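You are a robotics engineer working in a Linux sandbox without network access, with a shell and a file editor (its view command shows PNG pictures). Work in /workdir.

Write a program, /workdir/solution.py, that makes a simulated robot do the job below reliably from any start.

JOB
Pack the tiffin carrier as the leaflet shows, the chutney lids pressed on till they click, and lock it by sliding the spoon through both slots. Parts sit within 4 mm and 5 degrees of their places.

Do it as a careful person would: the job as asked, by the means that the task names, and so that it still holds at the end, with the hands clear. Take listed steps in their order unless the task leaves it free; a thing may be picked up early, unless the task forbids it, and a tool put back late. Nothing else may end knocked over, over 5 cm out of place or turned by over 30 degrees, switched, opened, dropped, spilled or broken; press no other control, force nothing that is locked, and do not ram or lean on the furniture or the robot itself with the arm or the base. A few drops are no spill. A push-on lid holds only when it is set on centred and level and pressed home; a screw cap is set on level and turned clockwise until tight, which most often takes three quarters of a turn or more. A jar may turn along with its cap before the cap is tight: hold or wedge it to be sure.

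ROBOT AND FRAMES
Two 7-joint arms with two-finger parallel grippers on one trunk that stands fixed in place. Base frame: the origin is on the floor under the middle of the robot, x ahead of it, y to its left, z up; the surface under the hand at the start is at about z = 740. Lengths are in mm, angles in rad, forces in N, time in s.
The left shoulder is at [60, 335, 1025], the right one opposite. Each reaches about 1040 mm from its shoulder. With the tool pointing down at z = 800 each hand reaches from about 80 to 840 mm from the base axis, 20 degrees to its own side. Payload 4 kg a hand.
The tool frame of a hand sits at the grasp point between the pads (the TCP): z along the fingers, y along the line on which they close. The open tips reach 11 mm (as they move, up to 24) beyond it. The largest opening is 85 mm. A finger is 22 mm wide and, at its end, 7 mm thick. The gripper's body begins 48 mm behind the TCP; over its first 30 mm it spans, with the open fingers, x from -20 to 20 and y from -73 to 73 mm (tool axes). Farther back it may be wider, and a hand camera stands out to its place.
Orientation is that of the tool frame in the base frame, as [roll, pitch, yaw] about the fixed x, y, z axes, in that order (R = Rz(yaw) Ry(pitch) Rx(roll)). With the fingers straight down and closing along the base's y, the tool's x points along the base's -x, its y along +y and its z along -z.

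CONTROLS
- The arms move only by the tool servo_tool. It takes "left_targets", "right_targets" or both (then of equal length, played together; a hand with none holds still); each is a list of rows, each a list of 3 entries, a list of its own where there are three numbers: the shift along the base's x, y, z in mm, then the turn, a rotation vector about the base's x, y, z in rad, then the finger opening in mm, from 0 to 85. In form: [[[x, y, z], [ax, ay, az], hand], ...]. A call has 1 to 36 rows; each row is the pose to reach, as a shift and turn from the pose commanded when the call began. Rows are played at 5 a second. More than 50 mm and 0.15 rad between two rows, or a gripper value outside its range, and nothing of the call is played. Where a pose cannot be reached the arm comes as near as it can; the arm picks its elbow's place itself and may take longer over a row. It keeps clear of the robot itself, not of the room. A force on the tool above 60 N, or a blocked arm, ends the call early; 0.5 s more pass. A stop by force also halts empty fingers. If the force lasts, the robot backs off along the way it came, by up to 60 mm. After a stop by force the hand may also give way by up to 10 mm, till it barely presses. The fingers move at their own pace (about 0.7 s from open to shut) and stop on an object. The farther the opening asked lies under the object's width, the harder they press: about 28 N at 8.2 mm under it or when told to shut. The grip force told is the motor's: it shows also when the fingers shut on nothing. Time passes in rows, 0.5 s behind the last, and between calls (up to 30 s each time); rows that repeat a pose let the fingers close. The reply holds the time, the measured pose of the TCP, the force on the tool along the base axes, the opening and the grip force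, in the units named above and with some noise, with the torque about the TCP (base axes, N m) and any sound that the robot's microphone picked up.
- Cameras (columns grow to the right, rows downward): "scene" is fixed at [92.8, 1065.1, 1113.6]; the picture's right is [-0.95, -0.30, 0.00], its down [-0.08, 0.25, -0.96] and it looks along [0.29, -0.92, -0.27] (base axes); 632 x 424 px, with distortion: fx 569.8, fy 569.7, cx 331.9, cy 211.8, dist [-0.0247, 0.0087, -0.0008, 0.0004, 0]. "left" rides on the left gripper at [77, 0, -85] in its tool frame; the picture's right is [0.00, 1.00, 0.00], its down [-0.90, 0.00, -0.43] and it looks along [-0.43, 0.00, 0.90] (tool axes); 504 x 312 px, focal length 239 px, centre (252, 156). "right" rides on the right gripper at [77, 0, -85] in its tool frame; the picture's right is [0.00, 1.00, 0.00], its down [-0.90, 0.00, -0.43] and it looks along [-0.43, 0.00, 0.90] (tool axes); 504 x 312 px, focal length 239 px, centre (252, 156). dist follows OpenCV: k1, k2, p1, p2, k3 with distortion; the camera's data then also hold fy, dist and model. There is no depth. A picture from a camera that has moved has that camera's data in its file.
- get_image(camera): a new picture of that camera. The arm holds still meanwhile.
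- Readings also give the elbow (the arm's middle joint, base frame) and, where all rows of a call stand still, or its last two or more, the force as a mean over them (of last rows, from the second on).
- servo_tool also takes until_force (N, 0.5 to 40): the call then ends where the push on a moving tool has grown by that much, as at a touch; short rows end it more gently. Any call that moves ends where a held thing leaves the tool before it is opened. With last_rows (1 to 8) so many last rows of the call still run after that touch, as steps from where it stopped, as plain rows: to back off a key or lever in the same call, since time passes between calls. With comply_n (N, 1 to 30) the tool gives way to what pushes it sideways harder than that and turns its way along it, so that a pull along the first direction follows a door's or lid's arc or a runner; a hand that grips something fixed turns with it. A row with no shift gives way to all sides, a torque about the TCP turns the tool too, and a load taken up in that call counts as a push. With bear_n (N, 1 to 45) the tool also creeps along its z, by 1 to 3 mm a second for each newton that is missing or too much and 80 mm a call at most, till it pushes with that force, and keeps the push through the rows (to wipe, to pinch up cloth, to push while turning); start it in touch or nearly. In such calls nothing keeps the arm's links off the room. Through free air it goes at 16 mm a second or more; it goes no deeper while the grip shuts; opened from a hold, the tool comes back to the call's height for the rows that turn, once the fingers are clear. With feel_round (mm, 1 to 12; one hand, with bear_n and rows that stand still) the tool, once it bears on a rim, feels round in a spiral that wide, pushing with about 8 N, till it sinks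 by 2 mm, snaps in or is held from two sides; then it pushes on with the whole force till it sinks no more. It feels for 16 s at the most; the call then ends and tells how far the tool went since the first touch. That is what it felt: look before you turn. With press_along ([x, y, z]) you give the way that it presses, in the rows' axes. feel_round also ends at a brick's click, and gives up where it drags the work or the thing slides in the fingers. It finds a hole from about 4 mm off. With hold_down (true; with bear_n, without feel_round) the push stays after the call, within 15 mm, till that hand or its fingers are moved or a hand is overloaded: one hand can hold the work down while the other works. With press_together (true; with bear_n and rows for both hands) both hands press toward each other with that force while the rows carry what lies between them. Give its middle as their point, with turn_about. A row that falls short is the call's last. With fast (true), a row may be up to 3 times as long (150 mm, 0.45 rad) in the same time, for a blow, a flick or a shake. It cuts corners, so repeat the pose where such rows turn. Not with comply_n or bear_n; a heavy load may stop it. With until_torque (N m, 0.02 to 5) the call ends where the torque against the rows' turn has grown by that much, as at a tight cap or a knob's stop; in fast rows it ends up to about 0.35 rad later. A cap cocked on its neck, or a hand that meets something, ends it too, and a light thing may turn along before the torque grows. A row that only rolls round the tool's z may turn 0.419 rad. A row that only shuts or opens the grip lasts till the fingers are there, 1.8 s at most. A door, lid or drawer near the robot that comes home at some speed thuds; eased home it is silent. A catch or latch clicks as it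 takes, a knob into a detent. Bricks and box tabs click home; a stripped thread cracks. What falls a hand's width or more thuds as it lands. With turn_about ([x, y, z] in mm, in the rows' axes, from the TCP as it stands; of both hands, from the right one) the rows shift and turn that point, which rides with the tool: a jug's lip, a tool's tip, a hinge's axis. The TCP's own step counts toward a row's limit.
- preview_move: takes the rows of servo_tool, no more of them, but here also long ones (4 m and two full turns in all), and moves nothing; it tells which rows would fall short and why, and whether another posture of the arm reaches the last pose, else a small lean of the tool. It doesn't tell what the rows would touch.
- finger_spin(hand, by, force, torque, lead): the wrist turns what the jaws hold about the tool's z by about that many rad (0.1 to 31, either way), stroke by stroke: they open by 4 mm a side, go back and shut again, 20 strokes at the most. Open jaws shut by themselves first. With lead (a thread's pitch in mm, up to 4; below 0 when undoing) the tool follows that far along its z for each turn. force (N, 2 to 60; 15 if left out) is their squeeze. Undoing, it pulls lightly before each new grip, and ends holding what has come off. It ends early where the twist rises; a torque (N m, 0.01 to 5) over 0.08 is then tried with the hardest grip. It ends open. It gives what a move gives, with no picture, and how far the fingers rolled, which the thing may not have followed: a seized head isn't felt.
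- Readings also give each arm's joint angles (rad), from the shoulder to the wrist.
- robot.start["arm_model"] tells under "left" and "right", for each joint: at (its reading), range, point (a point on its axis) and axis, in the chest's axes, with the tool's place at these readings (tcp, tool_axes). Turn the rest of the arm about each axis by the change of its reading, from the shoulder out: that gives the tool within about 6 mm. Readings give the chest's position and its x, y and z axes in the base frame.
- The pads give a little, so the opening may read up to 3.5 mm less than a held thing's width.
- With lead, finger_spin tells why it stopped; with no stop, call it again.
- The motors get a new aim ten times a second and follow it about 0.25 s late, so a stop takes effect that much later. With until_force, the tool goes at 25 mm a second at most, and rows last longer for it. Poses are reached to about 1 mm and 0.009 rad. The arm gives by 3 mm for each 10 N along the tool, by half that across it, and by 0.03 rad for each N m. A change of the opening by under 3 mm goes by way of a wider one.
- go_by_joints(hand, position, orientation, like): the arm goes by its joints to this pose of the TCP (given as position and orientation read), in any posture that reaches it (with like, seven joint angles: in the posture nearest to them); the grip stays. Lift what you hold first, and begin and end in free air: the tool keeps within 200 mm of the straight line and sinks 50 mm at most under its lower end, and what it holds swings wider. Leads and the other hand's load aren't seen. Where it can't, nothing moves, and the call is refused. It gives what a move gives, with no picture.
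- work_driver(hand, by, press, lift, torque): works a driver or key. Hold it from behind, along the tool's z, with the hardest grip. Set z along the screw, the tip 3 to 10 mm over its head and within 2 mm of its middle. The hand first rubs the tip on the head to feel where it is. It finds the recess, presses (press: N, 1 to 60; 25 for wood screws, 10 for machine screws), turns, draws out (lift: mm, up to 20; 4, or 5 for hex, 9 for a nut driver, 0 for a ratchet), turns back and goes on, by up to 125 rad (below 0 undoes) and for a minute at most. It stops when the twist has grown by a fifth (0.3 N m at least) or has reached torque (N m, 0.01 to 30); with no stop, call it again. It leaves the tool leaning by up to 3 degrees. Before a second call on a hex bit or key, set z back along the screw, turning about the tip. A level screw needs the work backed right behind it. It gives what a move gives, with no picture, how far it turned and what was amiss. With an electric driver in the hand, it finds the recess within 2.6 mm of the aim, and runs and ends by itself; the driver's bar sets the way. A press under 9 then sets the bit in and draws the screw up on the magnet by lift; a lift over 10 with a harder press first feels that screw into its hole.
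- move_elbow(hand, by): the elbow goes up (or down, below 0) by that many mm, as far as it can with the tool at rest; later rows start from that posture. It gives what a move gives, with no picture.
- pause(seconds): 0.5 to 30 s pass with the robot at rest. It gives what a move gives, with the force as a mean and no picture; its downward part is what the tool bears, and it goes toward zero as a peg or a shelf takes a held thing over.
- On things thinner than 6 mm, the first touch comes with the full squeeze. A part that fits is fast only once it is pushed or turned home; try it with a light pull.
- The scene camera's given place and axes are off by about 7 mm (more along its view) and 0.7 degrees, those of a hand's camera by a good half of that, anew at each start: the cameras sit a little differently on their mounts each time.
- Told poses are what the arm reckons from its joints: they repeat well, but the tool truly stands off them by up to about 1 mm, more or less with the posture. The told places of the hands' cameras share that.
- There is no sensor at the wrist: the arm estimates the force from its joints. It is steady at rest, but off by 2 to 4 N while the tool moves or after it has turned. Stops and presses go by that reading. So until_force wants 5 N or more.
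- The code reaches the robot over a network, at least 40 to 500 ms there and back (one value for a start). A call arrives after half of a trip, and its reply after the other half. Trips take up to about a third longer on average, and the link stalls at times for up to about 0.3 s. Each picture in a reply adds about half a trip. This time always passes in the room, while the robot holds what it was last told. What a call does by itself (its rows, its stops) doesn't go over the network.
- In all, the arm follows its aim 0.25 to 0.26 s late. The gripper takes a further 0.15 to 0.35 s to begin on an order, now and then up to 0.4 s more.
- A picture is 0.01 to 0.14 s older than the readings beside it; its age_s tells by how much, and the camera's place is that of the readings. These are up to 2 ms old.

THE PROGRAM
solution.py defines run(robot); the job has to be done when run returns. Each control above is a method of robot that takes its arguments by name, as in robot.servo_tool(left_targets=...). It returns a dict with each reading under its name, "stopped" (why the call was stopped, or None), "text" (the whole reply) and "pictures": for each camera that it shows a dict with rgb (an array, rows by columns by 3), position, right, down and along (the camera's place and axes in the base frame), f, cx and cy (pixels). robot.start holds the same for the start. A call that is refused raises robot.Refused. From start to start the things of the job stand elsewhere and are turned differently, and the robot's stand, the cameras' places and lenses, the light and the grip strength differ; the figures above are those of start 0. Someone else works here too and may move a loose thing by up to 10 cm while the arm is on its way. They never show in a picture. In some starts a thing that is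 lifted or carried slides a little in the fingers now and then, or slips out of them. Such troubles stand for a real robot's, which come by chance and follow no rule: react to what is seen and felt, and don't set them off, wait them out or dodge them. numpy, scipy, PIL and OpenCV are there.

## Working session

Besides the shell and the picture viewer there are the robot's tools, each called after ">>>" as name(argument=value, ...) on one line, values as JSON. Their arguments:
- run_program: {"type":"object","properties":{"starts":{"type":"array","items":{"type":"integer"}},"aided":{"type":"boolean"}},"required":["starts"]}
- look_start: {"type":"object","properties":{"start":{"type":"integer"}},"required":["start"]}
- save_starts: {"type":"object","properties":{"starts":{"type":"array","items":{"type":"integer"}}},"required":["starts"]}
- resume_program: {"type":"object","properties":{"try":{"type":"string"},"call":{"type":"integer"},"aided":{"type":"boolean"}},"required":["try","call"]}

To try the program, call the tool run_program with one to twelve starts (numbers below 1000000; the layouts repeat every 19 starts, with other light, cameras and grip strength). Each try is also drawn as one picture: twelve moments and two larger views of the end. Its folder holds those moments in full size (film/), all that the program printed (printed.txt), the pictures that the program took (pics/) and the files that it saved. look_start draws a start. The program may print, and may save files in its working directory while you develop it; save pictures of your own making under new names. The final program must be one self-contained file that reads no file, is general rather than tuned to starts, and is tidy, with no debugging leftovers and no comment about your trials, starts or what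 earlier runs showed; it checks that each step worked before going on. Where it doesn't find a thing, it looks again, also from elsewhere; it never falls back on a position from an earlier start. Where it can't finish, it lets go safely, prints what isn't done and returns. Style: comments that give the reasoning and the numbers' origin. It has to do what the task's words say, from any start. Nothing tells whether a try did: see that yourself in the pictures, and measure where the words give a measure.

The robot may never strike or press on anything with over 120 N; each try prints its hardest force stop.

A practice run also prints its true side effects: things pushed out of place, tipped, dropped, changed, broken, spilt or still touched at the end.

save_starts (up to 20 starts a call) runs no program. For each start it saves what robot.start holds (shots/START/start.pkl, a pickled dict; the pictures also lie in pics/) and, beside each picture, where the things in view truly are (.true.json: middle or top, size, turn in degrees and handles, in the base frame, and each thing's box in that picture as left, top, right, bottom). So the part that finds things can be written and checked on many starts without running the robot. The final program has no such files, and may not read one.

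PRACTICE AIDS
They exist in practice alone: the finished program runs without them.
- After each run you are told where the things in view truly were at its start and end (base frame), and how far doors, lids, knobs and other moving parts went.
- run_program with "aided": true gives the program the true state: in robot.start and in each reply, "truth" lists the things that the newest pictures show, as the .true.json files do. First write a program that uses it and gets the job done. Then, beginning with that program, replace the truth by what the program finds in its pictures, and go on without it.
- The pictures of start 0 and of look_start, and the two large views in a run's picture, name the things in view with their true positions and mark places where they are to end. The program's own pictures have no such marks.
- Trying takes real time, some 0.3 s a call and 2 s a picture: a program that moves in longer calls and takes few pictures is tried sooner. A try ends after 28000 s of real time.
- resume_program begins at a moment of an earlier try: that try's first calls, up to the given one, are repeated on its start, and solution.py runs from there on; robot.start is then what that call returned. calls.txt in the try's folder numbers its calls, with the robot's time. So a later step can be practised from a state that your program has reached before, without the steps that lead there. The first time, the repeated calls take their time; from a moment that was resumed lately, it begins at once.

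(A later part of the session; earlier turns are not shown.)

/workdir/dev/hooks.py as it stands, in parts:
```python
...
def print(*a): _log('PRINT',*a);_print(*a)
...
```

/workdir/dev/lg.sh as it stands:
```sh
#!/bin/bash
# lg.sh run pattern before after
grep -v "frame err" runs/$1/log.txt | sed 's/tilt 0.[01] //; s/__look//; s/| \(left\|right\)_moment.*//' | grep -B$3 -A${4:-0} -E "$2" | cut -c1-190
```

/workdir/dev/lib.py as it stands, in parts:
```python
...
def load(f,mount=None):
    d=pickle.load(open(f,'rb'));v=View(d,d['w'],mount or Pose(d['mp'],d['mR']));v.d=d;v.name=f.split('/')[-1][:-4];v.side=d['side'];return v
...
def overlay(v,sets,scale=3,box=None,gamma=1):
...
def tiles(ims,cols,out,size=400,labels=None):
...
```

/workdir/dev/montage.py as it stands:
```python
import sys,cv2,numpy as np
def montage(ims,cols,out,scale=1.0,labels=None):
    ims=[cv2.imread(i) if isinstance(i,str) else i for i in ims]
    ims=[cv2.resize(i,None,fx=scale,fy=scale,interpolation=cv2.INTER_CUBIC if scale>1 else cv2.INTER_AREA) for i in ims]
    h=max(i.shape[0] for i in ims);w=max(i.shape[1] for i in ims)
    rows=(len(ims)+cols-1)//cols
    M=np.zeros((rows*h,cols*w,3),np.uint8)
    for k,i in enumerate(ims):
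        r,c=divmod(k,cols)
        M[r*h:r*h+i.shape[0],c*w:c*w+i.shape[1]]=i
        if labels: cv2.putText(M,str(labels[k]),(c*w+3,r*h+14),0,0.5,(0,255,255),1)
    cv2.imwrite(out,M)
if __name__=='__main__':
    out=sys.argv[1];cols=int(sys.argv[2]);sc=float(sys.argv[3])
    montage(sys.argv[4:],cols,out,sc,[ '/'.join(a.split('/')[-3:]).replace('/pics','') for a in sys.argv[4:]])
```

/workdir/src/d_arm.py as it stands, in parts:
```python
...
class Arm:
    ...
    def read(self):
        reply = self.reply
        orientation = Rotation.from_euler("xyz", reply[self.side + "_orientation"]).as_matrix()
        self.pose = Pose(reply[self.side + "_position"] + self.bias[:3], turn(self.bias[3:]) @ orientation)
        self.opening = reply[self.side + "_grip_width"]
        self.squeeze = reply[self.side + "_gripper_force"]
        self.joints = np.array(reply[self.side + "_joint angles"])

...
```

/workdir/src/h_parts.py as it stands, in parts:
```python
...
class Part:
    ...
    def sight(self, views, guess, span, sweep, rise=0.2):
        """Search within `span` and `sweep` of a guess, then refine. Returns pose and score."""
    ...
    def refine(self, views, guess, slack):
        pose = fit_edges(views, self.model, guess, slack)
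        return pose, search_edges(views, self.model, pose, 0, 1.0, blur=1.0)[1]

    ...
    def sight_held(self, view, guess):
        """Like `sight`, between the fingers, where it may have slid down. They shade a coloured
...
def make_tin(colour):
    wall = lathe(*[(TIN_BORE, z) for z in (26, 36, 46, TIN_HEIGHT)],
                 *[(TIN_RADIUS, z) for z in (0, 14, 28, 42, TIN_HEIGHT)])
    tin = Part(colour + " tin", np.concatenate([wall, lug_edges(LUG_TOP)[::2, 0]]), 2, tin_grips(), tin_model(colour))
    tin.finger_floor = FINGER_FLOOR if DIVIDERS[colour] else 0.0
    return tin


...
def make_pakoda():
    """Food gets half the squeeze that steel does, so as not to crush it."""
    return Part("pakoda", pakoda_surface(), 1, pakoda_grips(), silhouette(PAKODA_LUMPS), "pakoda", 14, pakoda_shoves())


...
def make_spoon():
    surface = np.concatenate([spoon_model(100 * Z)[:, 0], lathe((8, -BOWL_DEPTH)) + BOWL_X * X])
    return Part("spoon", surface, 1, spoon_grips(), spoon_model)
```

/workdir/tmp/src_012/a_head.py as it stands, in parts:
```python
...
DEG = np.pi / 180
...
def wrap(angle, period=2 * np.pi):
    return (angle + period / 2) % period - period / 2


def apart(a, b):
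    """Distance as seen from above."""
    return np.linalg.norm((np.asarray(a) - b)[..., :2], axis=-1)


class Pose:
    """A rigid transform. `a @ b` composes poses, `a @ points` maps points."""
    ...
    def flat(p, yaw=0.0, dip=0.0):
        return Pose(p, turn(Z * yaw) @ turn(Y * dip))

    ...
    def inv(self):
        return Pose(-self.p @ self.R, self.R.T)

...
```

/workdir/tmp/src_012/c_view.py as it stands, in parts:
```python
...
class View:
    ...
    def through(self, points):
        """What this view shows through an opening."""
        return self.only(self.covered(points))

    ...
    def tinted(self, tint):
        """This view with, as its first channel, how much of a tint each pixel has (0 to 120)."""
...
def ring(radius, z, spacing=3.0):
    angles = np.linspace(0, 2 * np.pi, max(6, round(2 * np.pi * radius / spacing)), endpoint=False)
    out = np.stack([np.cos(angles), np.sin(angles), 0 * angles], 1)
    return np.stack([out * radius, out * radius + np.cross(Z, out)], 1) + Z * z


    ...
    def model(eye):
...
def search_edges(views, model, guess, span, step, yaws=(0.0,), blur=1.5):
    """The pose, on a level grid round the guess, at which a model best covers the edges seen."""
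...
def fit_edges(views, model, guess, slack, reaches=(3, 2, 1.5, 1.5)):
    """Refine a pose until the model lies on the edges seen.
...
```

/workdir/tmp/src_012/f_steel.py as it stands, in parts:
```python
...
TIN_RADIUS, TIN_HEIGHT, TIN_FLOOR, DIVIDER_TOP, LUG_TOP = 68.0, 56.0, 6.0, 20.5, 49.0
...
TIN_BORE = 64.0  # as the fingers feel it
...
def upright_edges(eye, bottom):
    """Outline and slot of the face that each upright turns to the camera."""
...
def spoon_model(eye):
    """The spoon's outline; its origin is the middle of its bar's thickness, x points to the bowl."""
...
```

View /workdir/tmp/a.png

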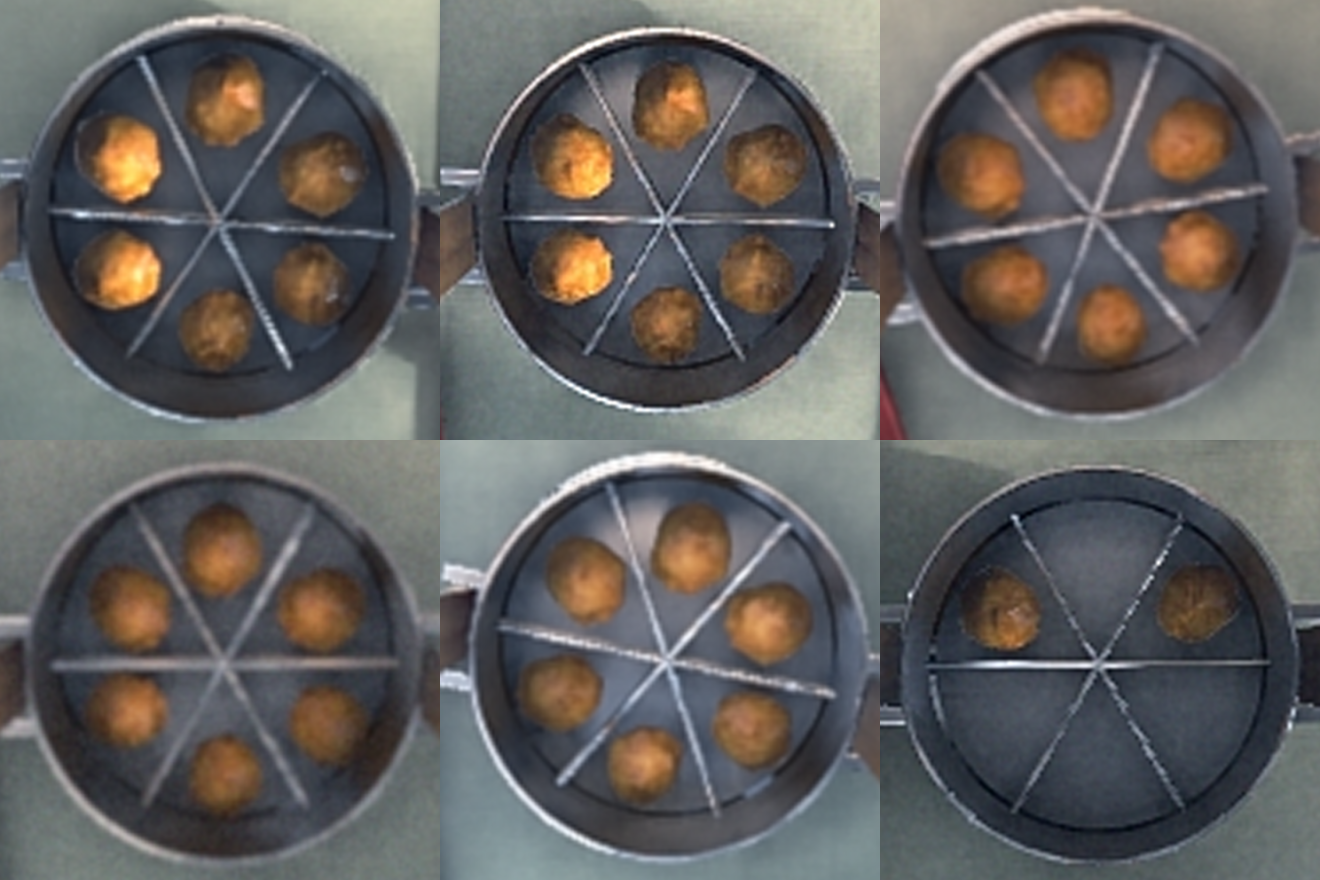

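```bash
cd /workdir && cat > dev/t24.py <<'E'
exec(open('dev/lib.py').read())
pk=make_pakoda();tin=make_tin('red');D=[]
if not os.path.exists('tmp/stock.pkl'):
  for run in sorted(glob.glob('runs/01[23]_*')):
    L=open(f'{run}/log.txt').read().split('\n');names=[]
    for l in L:
        if ' look v' in l: cur=l.split()[3]
        if 'REL red' in l and '(' in l: names.append(cur)
    for name in names[::-3][:5]:
        f=f'{run}/{name}.pkl';v=load(f);T=v.d['truth'];t=[t for t in T if 'red-b' in t['name']][0]
        F=Pose.flat([*t['centre'][:2],746],t['yaw']*DEG);E=tin.sight([v],F,6,.03,1)[0];E=Pose.flat([*E.p[:2],746],E.yaw)
        P=[E@F.inv@Pose.flat([*q['centre'][:2],746+TIN_FLOOR],q['yaw']*DEG) for q in T if 'pak' in q['name'] and apart(q['centre'],F.p)<60 and q['tilt']<3]
        D.append((f,(E.p,E.R),[(p.p,p.R) for p in P]))
  pickle.dump(D,open('tmp/stock.pkl','wb'))
D=pickle.load(open('tmp/stock.pkl','rb'))
def ev(name,fn,prep=lambda v:v):
    rng=np.random.default_rng(0);er=[];who=[]
    for f,E,P in D:
        v=prep(load(f).through(Pose(*E)@ring(TIN_BORE,TIN_HEIGHT)[:,0]))
        for p in P:
            p=Pose(*p);g=Pose.flat(p.p+[*rng.normal(0,2,2),0],p.yaw+rng.normal(0,3*DEG));q,s=fn(v,g);er.append([*(p.inv@q.p)[:2],s,wrap(q.yaw-p.yaw)/DEG]);who.append(f[5:21])
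    er=np.array(er);d=np.hypot(*er[:,:2].T);print(name,len(d),'mean',er[:,:2].mean(0),'rms',np.sqrt((d**2).mean()).round(2),'p90/99/max',np.percentile(d,[90,99,100]),'minscore',er[:,2].min().round(2),'yaw',er[:,3].std().round(1),who[d.argmax()])
if __name__=='__main__':
  ev('now',lambda v,g:pk.sight([v],g,14,.3))
  def fixed(V,g): return pk.refine(V,search_edges(V,pk.model,g,14,2)[0],[4,4,.2,.001,.001,.01])
  ev('fixed yaw',lambda v,g:fixed([v.tinted(pk.tint)],g))
  ev('fixed yaw both',lambda v,g:fixed([v,v.tinted(pk.tint)],g))
  def lg(v,k=60,o=8):
    w=copy.copy(v);w.rgb=(k*np.log(v.rgb+o)).astype(np.float32);w.edge_maps={};v.lg=w;return v
  ev('log',lambda v,g:fixed([v.lg],g),lg)
  ev('log+tint',lambda v,g:fixed([v.lg,v.tinted(pk.tint)],g),lg)
  def rb(v,cap):
    w=copy.copy(v);a=np.log(v.rgb[...,0]+4)-np.log(v.rgb[...,2]+4);a=a-np.median(a[v.clear>0]);w.rgb=np.dstack([120*np.clip(a/cap,0,1)]*3).astype(np.float32);w.edge_maps={};return w
  for cap in(.4,.7,1): ev(f'rb{cap}',lambda v,g:fixed([v],g),lambda v:rb(v,cap))
E
python dev/t24.py
```

```text
now 180 mean [0.53 0.42] rms 2.79 p90/99/max [ 2.69 15.33 17.13] minscore 0.44 yaw 5.4 012_start44/v115
fixed yaw 180 mean [0.42 0.42] rms 2.48 p90/99/max [ 2.46 14.9  17.27] minscore 0.43 yaw 2.9 012_start44/v115
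fixed yaw both 180 mean [0.46 0.3 ] rms 2.65 p90/99/max [ 1.79 15.38 17.57] minscore 0.41 yaw 2.9 012_start44/v096
log 180 mean [0.33 0.39] rms 2.71 p90/99/max [ 1.69 14.75 16.76] minscore 0.3 yaw 2.9 012_start44/v115
log+tint 180 mean [0.49 0.35] rms 2.65 p90/99/max [ 1.9  15.29 17.49] minscore 0.39 yaw 2.9 012_start44/v096
rb0.4 180 mean [0.19 0.41] rms 1.54 p90/99/max [2.59 3.43 3.59] minscore 0.52 yaw 2.9 013_start39/v058
rb0.7 180 mean [0.16 0.41] rms 1.46 p90/99/max [2.33 3.75 3.88] minscore 0.53 yaw 2.9 012_start39/v094
rb1 180 mean [0.43 0.41] rms 2.42 p90/99/max [ 2.39 14.47 17.13] minscore 0.51 yaw 2.9 012_start44/v115
```

```bash
cd /workdir && sed -i "s|^D=pickle.load(open('tmp/stock.pkl','rb'))|D=[d for d in pickle.load(open('tmp/stock.pkl','rb')) if '012_start44' not in d[0]]|" dev/t24.py && cat >> dev/t24.py <<'E'
  ev('plain',lambda v,g:fixed([v],g))
  ev('tint then plain',lambda v,g:pk.refine([v],search_edges([v,v.tinted(pk.tint)],pk.model,g,14,2)[0],[4,4,.2,.001,.001,.01]))
  ev('tint then log',lambda v,g:pk.refine([v.lg],search_edges([v.lg,v.tinted(pk.tint)],pk.model,g,14,2)[0],[4,4,.2,.001,.001,.01]),lg)
  ev('tint then log yaw',lambda v,g:pk.refine([v.lg],search_edges([v.lg,v.tinted(pk.tint)],pk.model,g,14,2)[0],[4,4,.2,.001,.001,.1]),lg)
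E
python dev/t24.py; grep -h -E "INSPECTED pakoda" runs/01[23]*/log.txt | python -c "
import sys,re,numpy as np
y=np.array([float(l.split('yaw')[1].split()[0]) for l in sys.stdin]);print(len(y),(abs(y)>30).sum(),np.percentile(y[abs(y)<30],[2,10,50,90,98]))"
```

```text
now 160 mean [0.21 0.42] rms 1.53 p90/99/max [2.47 3.59 4.06] minscore 0.44 yaw 5.1 012_start38/v063
fixed yaw 160 mean [0.2 0.4] rms 1.47 p90/99/max [2.41 3.53 3.89] minscore 0.44 yaw 2.8 012_start38/v063
fixed yaw both 160 mean [0.14 0.3 ] rms 1.13 p90/99/max [1.77 2.62 3.11] minscore 0.41 yaw 2.8 012_start40/v059
log 160 mean [0.01 0.36] rms 1.6 p90/99/max [ 1.65  6.98 10.42] minscore 0.3 yaw 2.8 012_start45/v093
log+tint 160 mean [0.18 0.34] rms 1.18 p90/99/max [1.81 2.69 3.2 ] minscore 0.41 yaw 2.8 012_start40/v059
rb0.4 160 mean [0.24 0.42] rms 1.58 p90/99/max [2.64 3.46 3.55] minscore 0.65 yaw 2.8 012_start39/v124
rb0.7 160 mean [0.18 0.41] rms 1.5 p90/99/max [2.37 3.76 3.88] minscore 0.67 yaw 2.8 012_start39/v094
rb1 160 mean [0.21 0.4 ] rms 1.42 p90/99/max [2.33 3.57 3.9 ] minscore 0.64 yaw 2.8 012_start38/v063
plain 160 mean [-0.22  0.45] rms 2.1 p90/99/max [ 1.81  8.98 11.12] minscore 0.33 yaw 2.8 012_start45/v093
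tint then plain 160 mean [0.06 0.3 ] rms 1.14 p90/99/max [1.45 3.97 6.18] minscore 0.33 yaw 2.8 012_start39/v124
tint then log 160 mean [0.15 0.34] rms 1.12 p90/99/max [1.46 2.81 6.04] minscore 0.3 yaw 2.8 012_start39/v124
tint then log yaw 160 mean [0.13 0.33] rms 1.12 p90/99/max [1.46 2.83 6.07] minscore 0.31 yaw 2.0 012_start39/v124
98 4 [-4.098 -1.6    0.95   3.6    7.368]
```

```bash
cd /workdir && cat > dev/t25.py <<'E'
__name__='x';exec(open('dev/t24.py').read())
import re
def lg(v,k=60,o=8):
    w=copy.copy(v);w.rgb=(k*np.log(v.rgb+o)).astype(np.float32);w.edge_maps={};v.lg=w;return v
I=[];H=[]
for run in sorted(glob.glob('runs/01[23]_*')):
    for l in open(f'{run}/log.txt'):
        if ' look v' in l: cur=l.split()[3]
        if 'sight pakoda' in l: p=np.array(re.findall(r'\[([^\]]*)\]',l)[0].split(),float);sc=float(l.split()[4])
        if 'INSPECTED pakoda' in l: I.append((f'{run}/{cur}.pkl',p))
        if 'sight pakoda' in l and 'hover' in cur and sc>.5: H.append((f'{run}/{cur}.pkl',p))
def ev2(name,fn,I):
    rng=np.random.default_rng(0);er=[]
    for f,p in I:
        v=lg(load(f));t=min([t for t in v.d['truth'] if 'pak' in t['name']],key=lambda t:apart(t['centre'],p));T=Pose.flat([*t['centre'][:2],p[2]],t['yaw']*DEG)
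        q,s=fn(v,Pose.flat(p,T.yaw+rng.normal(0,3*DEG)));er.append([*(T.inv@q.p)[:2],s,wrap(q.yaw-T.yaw)/DEG])
    er=np.array(er);d=np.hypot(*er[:,:2].T);print('   ',name,len(d),'mean',er[:,:2].mean(0),'rms',np.sqrt((d**2).mean()).round(2),'max',d.max().round(1),'minscore',er[:,2].min().round(2),'yaw',er[:,3].mean().round(1),er[:,3].std().round(1),abs(er[:,3]).max().round(1))
S=[4,4,.2,.001,.001,.1]
def polish(v,g,w,reaches,both):
    V=[v.tinted(pk.tint)]+[v]*both
    p,s=pk.refine(V,search_edges(V,pk.model,g,10,2)[0],S)
    return (fit_edges([v.lg if w else v],pk.model,p,S,reaches) if reaches else p),s
for a in [(0,(),0),(0,(),1),(0,(1.5,1.5),0),(0,(1.5,1.5),1),(1,(1.5,1.5),1),(1,(2,1.5,1),1)]:
    fn=lambda v,g:polish(v,g,*a);ev(str(a),fn,lg);ev2('insp',fn,I);ev2('hover',fn,H)
E
python dev/t25.py
```

```text
(0, (), 0) 160 mean [0.2  0.42] rms 1.49 p90/99/max [2.45 3.6  4.06] minscore 0.44 yaw 2.9 012_start38/v063
    insp 98 mean [0.37 0.25] rms 1.73 max 4.2 minscore 0.5 yaw 0.4 1.8 5.9
    hover 88 mean [0.16 0.25] rms 1.6 max 3.0 minscore 0.55 yaw 0.3 1.8 6.1
(0, (), 1) 160 mean [0.14 0.3 ] rms 1.14 p90/99/max [1.8  2.72 3.03] minscore 0.41 yaw 2.2 012_start40/v059
    insp 98 mean [0.34 0.24] rms 1.72 max 3.7 minscore 0.51 yaw 0.4 1.8 6.3
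    hover 88 mean [0.16 0.27] rms 1.59 max 2.9 minscore 0.52 yaw 0.2 1.7 4.2
(0, (1.5, 1.5), 0) 160 mean [0.08 0.25] rms 0.97 p90/99/max [1.4  2.47 3.32] minscore 0.44 yaw 2.1 012_start40/v059
    insp 98 mean [0.32 0.24] rms 1.73 max 3.6 minscore 0.5 yaw 0.5 1.9 7.4
    hover 88 mean [0.16 0.28] rms 1.6 max 2.9 minscore 0.55 yaw 0.3 2.0 5.9
(0, (1.5, 1.5), 1) 160 mean [0.08 0.25] rms 0.96 p90/99/max [1.41 2.37 3.22] minscore 0.41 yaw 2.0 012_start40/v059
    insp 98 mean [0.31 0.24] rms 1.73 max 3.6 minscore 0.51 yaw 0.4 2.2 8.4
    hover 88 mean [0.16 0.29] rms 1.6 max 2.9 minscore 0.52 yaw 0.1 2.1 6.2
(1, (1.5, 1.5), 1) 160 mean [0.14 0.3 ] rms 1.03 p90/99/max [1.46 2.3  3.41] minscore 0.41 yaw 2.1 012_start40/v059
    insp 98 mean [0.33 0.28] rms 1.74 max 3.8 minscore 0.51 yaw 0.5 2.2 7.1
    hover 88 mean [0.15 0.3 ] rms 1.62 max 3.0 minscore 0.52 yaw 0.1 2.2 6.9
(1, (2, 1.5, 1), 1) 160 mean [0.14 0.3 ] rms 1.04 p90/99/max [1.5  2.33 3.32] minscore 0.41 yaw 2.0 012_start40/v059
    insp 98 mean [0.32 0.28] rms 1.74 max 3.9 minscore 0.51 yaw 0.4 2.2 7.0
    hover 88 mean [0.15 0.32] rms 1.64 max 3.0 minscore 0.52 yaw 0.0 2.3 6.5
```

```bash
cd /workdir && cat > dev/t26.py <<'E'
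import glob,re,sys,numpy as np
for run in sorted(sum((glob.glob(f'runs/{p}') for p in sys.argv[1:]),[])):
    n=0;plan=None
    for l in open(f'{run}/log.txt'):
        if 'PLAN pakoda' in l: plan=l.split('pakoda')[1].split('goal')[0];gz=float(re.findall(r'\[([^\]]*)\]',l)[1].split()[2])-752.5;held=[];g=''
        if 'held pakoda' in l: held.append(l.split('err')[1].split(']')[1].split('dip')[0].replace(' yaw ','').replace(' ttilt ','/'))
        if ' grip ' in l and plan and not held: g=l.split('->')[1].split('F')[0]
        if 'sight pakoda' in l and plan and not g and 'err' in l: y0=l.split('yaw')[2].split()[0]
        if 'slipped' in l and plan: print(run[5:],plan,g,'SLIP',held)
        if 'REL red' in l:
            e=re.findall(r'\(([^|]*)\|',l)
            if len(e)>n and plan: print(run[5:].replace('_start',':'),plan.replace('direct ',''),f'drop {gz:.0f}',g,'|',y0,'|',*held[::2],'->',e[-1]);plan=None
            n=len(e)
E
python dev/t26.py '013*'
```

```text
Traceback (most recent call last):
  File "/workdir/dev/t26.py", line 12, in <module>
    if len(e)>n and plan: print(run[5:].replace('_start',':'),plan.replace('direct ',''),f'drop {gz:.0f}',g,'|',y0,'|',*held[::2],'->',e[-1]);plan=None
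                                                                                                                ^^
NameError: name 'y0' is not defined
```

```bash
cd /workdir && sed -i "s/if 'sight pakoda' in l and plan and not g and/if 'sight pakoda' in l and plan and not held and/" dev/t26.py; python dev/t26.py '013*'; dev/lg.sh 013_start44 "pakoda slipped" 7 | grep -v sight | cut -c1-120 | head -24
```

```text
013:39  left 24.2 [  0 -22   0]  drop 12  27.9 12.4  | -2.7 | -3.2/1  -> 0.5,4.1 2d t0
013:39  right 24.0 [  0 -22   0]  drop 12  27.9 11.7  | -1.5 | -2.3/0  -> 1.7,2.3 2d t0
013:39  right 24.8 [ -5 -22   0]  drop 10  27.9 11.7  | -3.3 | -3.1/0  -> -1.3,4.9 2d t0
013:39  left 23.8 [  0 -22   0]  drop 10  28.3 12.2  | 2.1 | -0.3/1  -> 0.5,3.9 -3d t0
013:39  left 14.1 [0 0 0]  drop 8  27.6 11.8  | 0.9 | 0.6/1  -> 0.8,1.1 0d t0
013:39  left 12.3 [180   0   0]  drop 8  27.6 12.4  | -1.2 | -1.3/1  -> 0.6,4.1 4d t0
013:42  right 26.0 [  0 -22   0]  drop 12  28.4 12.3  | 1.3 | 0.3/0  -> -1.2,4.2 -3d t0
013_start42  left direct 24.0 [  5 -22   0]   27.7 11.2  SLIP []
013:42  right 24.5 [-175  -22    0]  drop 10  26.6 11.7  | -2.1 | -2.3/1  -> -0.3,-1.2 3d t0
013:42  right 23.4 [  0 -22   0]  drop 12  28.1 11.4  | -2.4 | -4.4/1  -> 0.6,4.0 5d t0
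013:42  left 24.8 [  0 -22   0]  drop 10  27.7 11.4  | 1.6 | -1.1/0  -> -1.9,1.0 -2d t0
013:42  right 12.1 [0 0 0]  drop 8  27.7 12.1  | 0.8 | -3.3/8  -> 2.9,3.3 3d t0
013_start42  left direct 12.1 [0 0 0]   26.6 9.1  SLIP []
013:42  left 12.2 [180   0   0]  drop 8  25.9 8.3  | -0.1 | -4.9/1  -> -1.0,-0.8 5d t0
013_start44  left direct 27.5 [180 -22   0]   26.1 9.4  SLIP ['1.8/1 ', '2.2/1 ']
013:44  left 27.5 [180 -22   0]  drop 12  26.1 9.4  | -0.3 | 1.8/1  -> -0.1,2.1 0d t0
013:44  right 24.0 [  5 -22   0]  drop 10  27.9 13.2  | 0.3 | -0.3/2  -> -0.7,4.8 -3d t0
013:44  left 26.3 [175 -22   0]  drop 10  26.4 11.3  | 0.3 | 6.0/3  -> -0.0,-0.2 -7d t0
013:44  left 21.8 [  0 -22   0]  drop 10  27.9 15.9  | 4.3 | 2.3/0  -> 1.1,2.4 -3d t0
013:44  left 13.9 [180   0   0]  drop 8  27.3 15.7  | 2.2 | -2.8/3  -> 0.9,2.8 2d t0
013_start44  right RELAY 1.1 [180 -15   0]   26.7 11.1  SLIP []
013:44  left 12.6 [0 0 0]  drop 8  26.4 8.6  | 0.8 | -3.6/4  -> 0.8,3.8 3d t1
260s c119 look v024_l_check_load [ 574.7  146.1 1000.5] [115 -22   0] w 26.1 q3 -0.6
260s c119   held pakoda 0.36 moved [-0.1  0.2  0. ] err [ 1.2  0.1 -1.1] yaw 1.8 ttilt 1 dip 0.5
266s c123 look v025_l_check_load [574.8 146.2 843.6] [115 -23   0] w 26.1 q3 -0.5
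266s c123   held pakoda 0.34 moved [-0.2 -0.2  0. ] err [ 1.1 -0.1 -1.2] yaw 2.2 ttilt 1 dip -0.2
270s c125 STOP stopped in row 9 (left hand): the held thing left the tool; the commanded pose is now the measured one
270s c125 PRINT the pakoda slipped out of the fingers
--
1078s c545 look v103_r_hover [ 725.9 -144.   820.6] [-104  -15    0] w 45.3 q3 -0.4
1082s c546   feel_to left 0.8 [ 0.  -0.  -0.8] z 769.6 F [0.3, -1.2, -1.5]
1083s c547   grip 30.6 -> 30.3 0.1 F [0.2, -1.5, -1.6]
1084s c548   grip 27.5 -> 27.9 1.8 F [0.1, -1.7, -1.6]
1085s c549   grip 24.4 -> 26.7 11.1 F [0.1, -1.8, -1.7]
1088s c550 STOP stopped in row 7 (right hand): the held thing left the tool; the commanded pose is now the measured one
1088s c550 PRINT the pakoda slipped out of the fingers
```

```bash
cd /workdir && cat > dev/t27.py <<'E'
exec(open('dev/lib.py').read())
pk=make_pakoda();H=[]
for run in sorted(glob.glob('runs/01[23]_*')):
    k=0
    for l in open(f'{run}/log.txt'):
        if ' look v' in l: cur=l.split()[3]
        if 'held pakoda' in l: H.append(f'{run}/{cur}.pkl')
def item(f):
    v=load(f);a=v.d['state']['arms'][v.side=='right'];g=v.tool@Pose(*a[4]);t=min([t for t in v.d['truth'] if 'pak' in t['name']],key=lambda t:np.linalg.norm(t['centre']-g.p));return v,g,t
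if __name__=='__main__':
  ims=[];R=[]
  for k,f in enumerate(H):
    v,g,t=item(f);V=[v,v.tinted(pk.tint)];p=pk.sight_held(v,g)[0]
    o=[p]+[fit_edges(W,pk.model,p,S) for W in(V,V[:1],V[1:]) for S in([1,1,1,.001,.001,.06],[1,1,1,.04,.04,.06])]
    R.append([wrap(q.yaw-t['yaw']*DEG)/DEG for q in o])
    if '013' in f and k%3==0: ims.append(overlay(v,[p@pk.model(p.inv@v.camera.p)],4,'a'))
  R=np.array(R);R=R[abs(R[:,0])<30];print(len(R),R.mean(0),R.std(0),np.median(abs(R),axis=0));tiles(ims[:12],4,'tmp/a.png',300)
E
python dev/t27.py
```

```text
116 [0.11 0.84 0.8  0.65 0.68 0.61 0.61] [3.93 3.59 3.53 3.69 3.57 3.77 3.72] [2.16 1.88 1.74 1.92 1.65 2.13 2.08]
```

View /workdir/tmp/a.png

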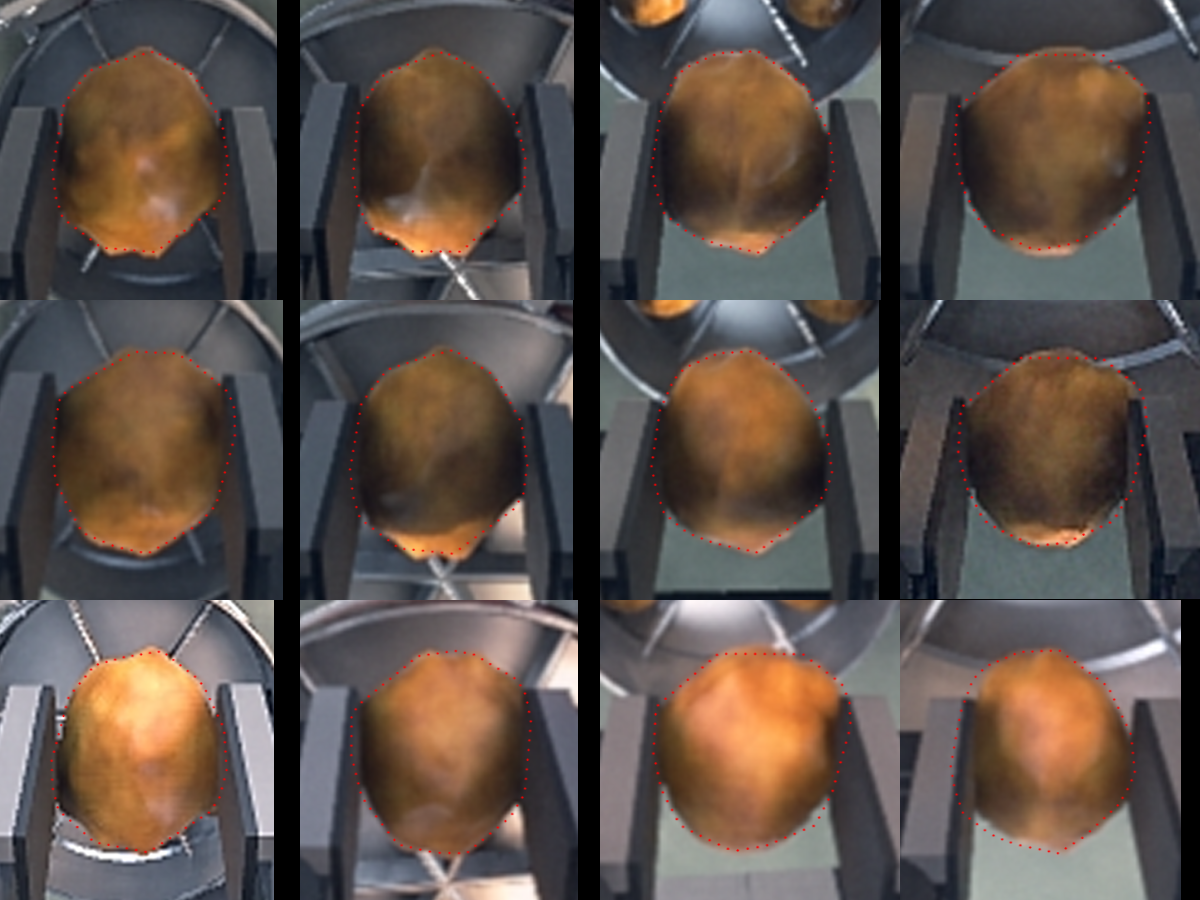

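```bash
cd /workdir && grep -E "look .*watch" runs/013_start40/log.txt | head -6 | cut -c1-80; sed -n 1,200p src/f_steel.py | grep -n -A32 "def bowl_rim"; grep -n "SPOON_TIP.*=" src/f_steel.py; cat > dev/t28.py <<'E'
exec(open('dev/lib.py').read())
W=sorted(glob.glob('runs/013_start40/v*watch*.pkl'));b=load(W[0]);ims=[]
for f in W[4:6]:
    v=load(f);ims.append(overlay(v,[],2,[60,80,460,230]))
    v.rgb=abs(v.rgb-b.rgb)*3;ims.append(overlay(v,[],2,[60,80,460,230]))
for run in('43','40'):
    v=load(sorted(glob.glob(f'runs/013_start{run}/v*.pkl'))[-1]);sp=make_spoon();g=Pose(*v.d['state']['poses'][5]);p,s=sp.sight([v],g+-2.25*Z,20,0);print(p.p,s,[(t['name'],t['centre'],t['size']) for t in v.d['truth'] if 'spoon' in t['name'] or 'frame' in t['name']])
    ims.append(overlay(v,[p@spoon_model(p.inv@v.camera.p)],3,'a'))
tiles(ims,2,'tmp/a.png',(800,270))
E
python dev/t28.py
```

```text
997s c541 look v087_l_post_watch__look [392.4 318.3 978.1] [  7  40 -46] w 85.2 
1000s c544 look v088_l_watch__look [392.4 318.2 978.2] [  7  40 -46] w 85.2 q3 -
1008s c551 look v090_l_watch__look [392.5 318.2 978.2] [  7  40 -46] w 85.2 q3 -
1014s c556 look v091_l_watch__look [392.5 318.2 978.3] [  7  40 -46] w 85.2 q3 -
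1020s c561 look v092_l_watch__look [392.5 318.2 978.3] [  7  40 -46] w 85.2 q3 -
1027s c566 look v093_l_watch__look [392.6 318.2 978.3] [  7  40 -46] w 85.2 q3 -
75:def bowl_rim():
76-    """The outline of the spoon's bowl, round its own middle."""
77-    rim = ring(20, 0, 1.5) * [BOWL_LENGTH / 40, BOWL_WIDTH / 40, 1]
78-    return rim[rim[:, 0, 0] > -20]
79-
80-
81-def spoon_model(eye):
82-    """The spoon's outline; its origin is the middle of its bar's thickness, x points to the bowl."""
83-    shoulder, corner = (SPOON_TIP + 8, BAR_HALF_WIDTH, 0), (SPOON_TIP, 3, 0)
84-    bar = mirrored([line(shoulder, (BOWL_X - BOWL_LENGTH / 2, BAR_HALF_WIDTH, 0), 5), line(corner, shoulder),
85-                    line(SPOON_TIP * X, corner, 1)], Y)
86-    # The outline follows the bar's lower edge on the camera's side, else its upper edge.
87-    bar[..., 2] = np.where(bar[..., 1] * (eye[1] - bar[..., 1]) > 0, -BAR_HALF_HEIGHT, BAR_HALF_HEIGHT)
88-    return np.concatenate([bar, bowl_rim() + BOWL_X * X])
89-
90-
91-def tray_rim(half_x, half_y):
92-    """The top of a tray's rim: 3 mm thick, 12 high, its corners rounded by 15."""
93-    edges = []
94-    for inset in (0, 3):
95-        corner = ring(15 - inset, 12)
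96-        edges += [line((half_x - inset, 0, 12), (half_x - inset, half_y - 15, 12), 3),
97-                  line((0, half_y - inset, 12), (half_x - 15, half_y - inset, 12), 3),
98-                  corner[(corner[:, 0, :2] > 0).all(1)] + [half_x - 15, half_y - 15, 0]]
99-    return mirrored(edges, X, Y)
100-
101-
102-def egg_cradles():
103-    """The tops of the two cradles on the white tray."""
104-    cradle = mirrored([line((x, 13, 15), (x, 33, 15)) for x in (23, 26)]
105-                      + [line((0, y, 15), (26, y, 15)) for y in (30, 33)], X, Y)
106-    return np.concatenate([cradle + [x, -95, 0] for x in (-91.5, -21.5)])
107-
11:SPOON_TIP, BAR_HALF_WIDTH, BAR_HALF_HEIGHT = -112.5, 5.5, 1.5
[569.03 198.05 927.27] 0.4969008269191895 [('tiffin frame', [573.0, 219.0, 845.0], [145.0, 145.0, 210.0]), ('locking spoon', [571.0, 203.0, 925.0], [225.0, 32.0, 8.0])]
[461.71 248.61 927.28] 0.5958900443839993 [('tiffin frame', [459.0, 270.0, 845.0], [145.0, 145.0, 210.0]), ('locking spoon', [460.0, 250.0, 925.0], [225.0, 32.0, 8.0])]
```

View /workdir/tmp/a.png

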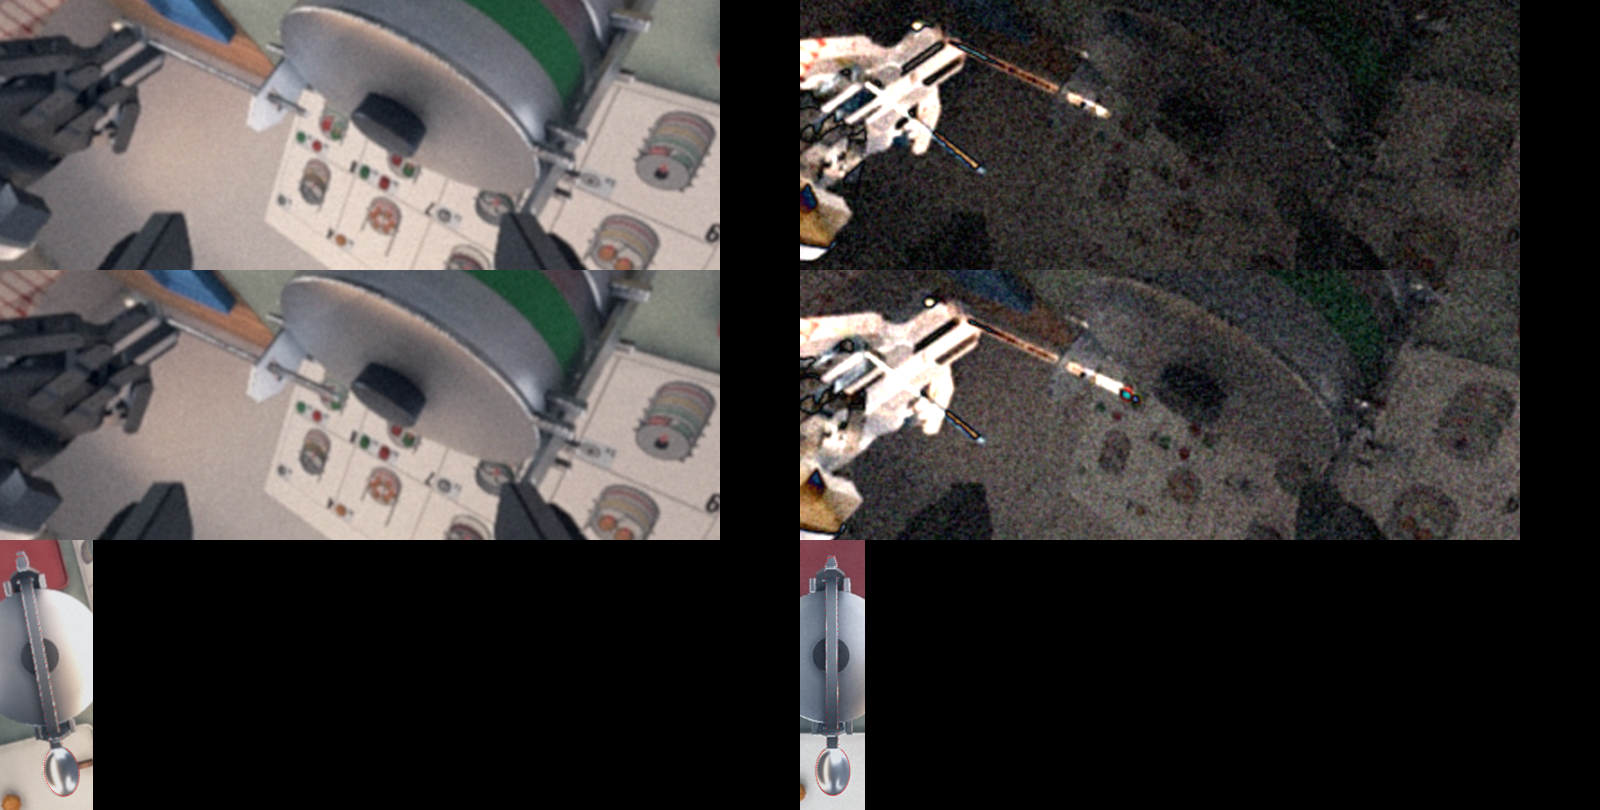

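```bash
cd /workdir && cat > dev/t28.py <<'E'
exec(open('dev/lib.py').read())
ims=[]
for run in('43','40'):
    v=load(sorted(glob.glob(f'runs/013_start{run}/v*.pkl'))[-1]);sp=make_spoon();g=Pose(*v.d['state']['poses'][5]);p,s=sp.sight([v],g+-2.25*Z,20,0);F=Pose(*v.d['state']['poses'][0])
    ims.append(np.rot90(overlay(v,[p@spoon_model(p.inv@v.camera.p),F@upright_edges(F.inv@v.camera.p,172)],5,'a')).copy());print(F.inv@v.camera.p,F.inv@p.p)
    q=sp.refine([v],p,[4,4,4,.001,.01,.1])[0];print(F.inv@q.p)
tiles(ims,1,'tmp/a.png',(1400,400))
E
python dev/t28.py; sed -n 1,14p src/f_steel.py
```

```text
[ 15.8    0.15 404.8 ] [ 19.17  -0.89 187.27]
[ 18.74  -0.87 188.23]
[ 20.25  -3.13 416.21] [ 19.54   0.86 187.28]
[ 19.46   0.86 188.11]
# ---------------------------------------------------------------- the steel parts

# Sizes measured on the parts. Each has its origin under its middle and x through its lugs.
TIN_RADIUS, TIN_HEIGHT, TIN_FLOOR, DIVIDER_TOP, LUG_TOP = 68.0, 56.0, 6.0, 20.5, 49.0
RIM_RADIUS, RIM_Z = 67.0, 55.0  # a tin's rim as it is seen
TIN_BORE = 64.0  # as the fingers feel it
FRAME_RADIUS, FRAME_FLOOR, STACK_PITCH = 72.5, 6.0, 52.0
KNOB_RADIUS, KNOB_TOP, COVER_TOP = 17.5, 22.0, 6.0
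UPRIGHT_IN, UPRIGHT_OUT, UPRIGHT_HALF, UPRIGHT_TOP = 70.0, 73.0, 13.0, 210.0
SLOT_Z, SLOT_HALF_WIDTH, SLOT_HALF_HEIGHT = 189.5, 8.0, 3.75
SPOON_TIP, BAR_HALF_WIDTH, BAR_HALF_HEIGHT = -112.5, 5.5, 1.5
BOWL_X, BOWL_LENGTH, BOWL_WIDTH, BOWL_DEPTH = 89.5, 46.0, 32.0, 6.5
TRAY, REST_TOP = TABLE + 4.0, 18.0
```

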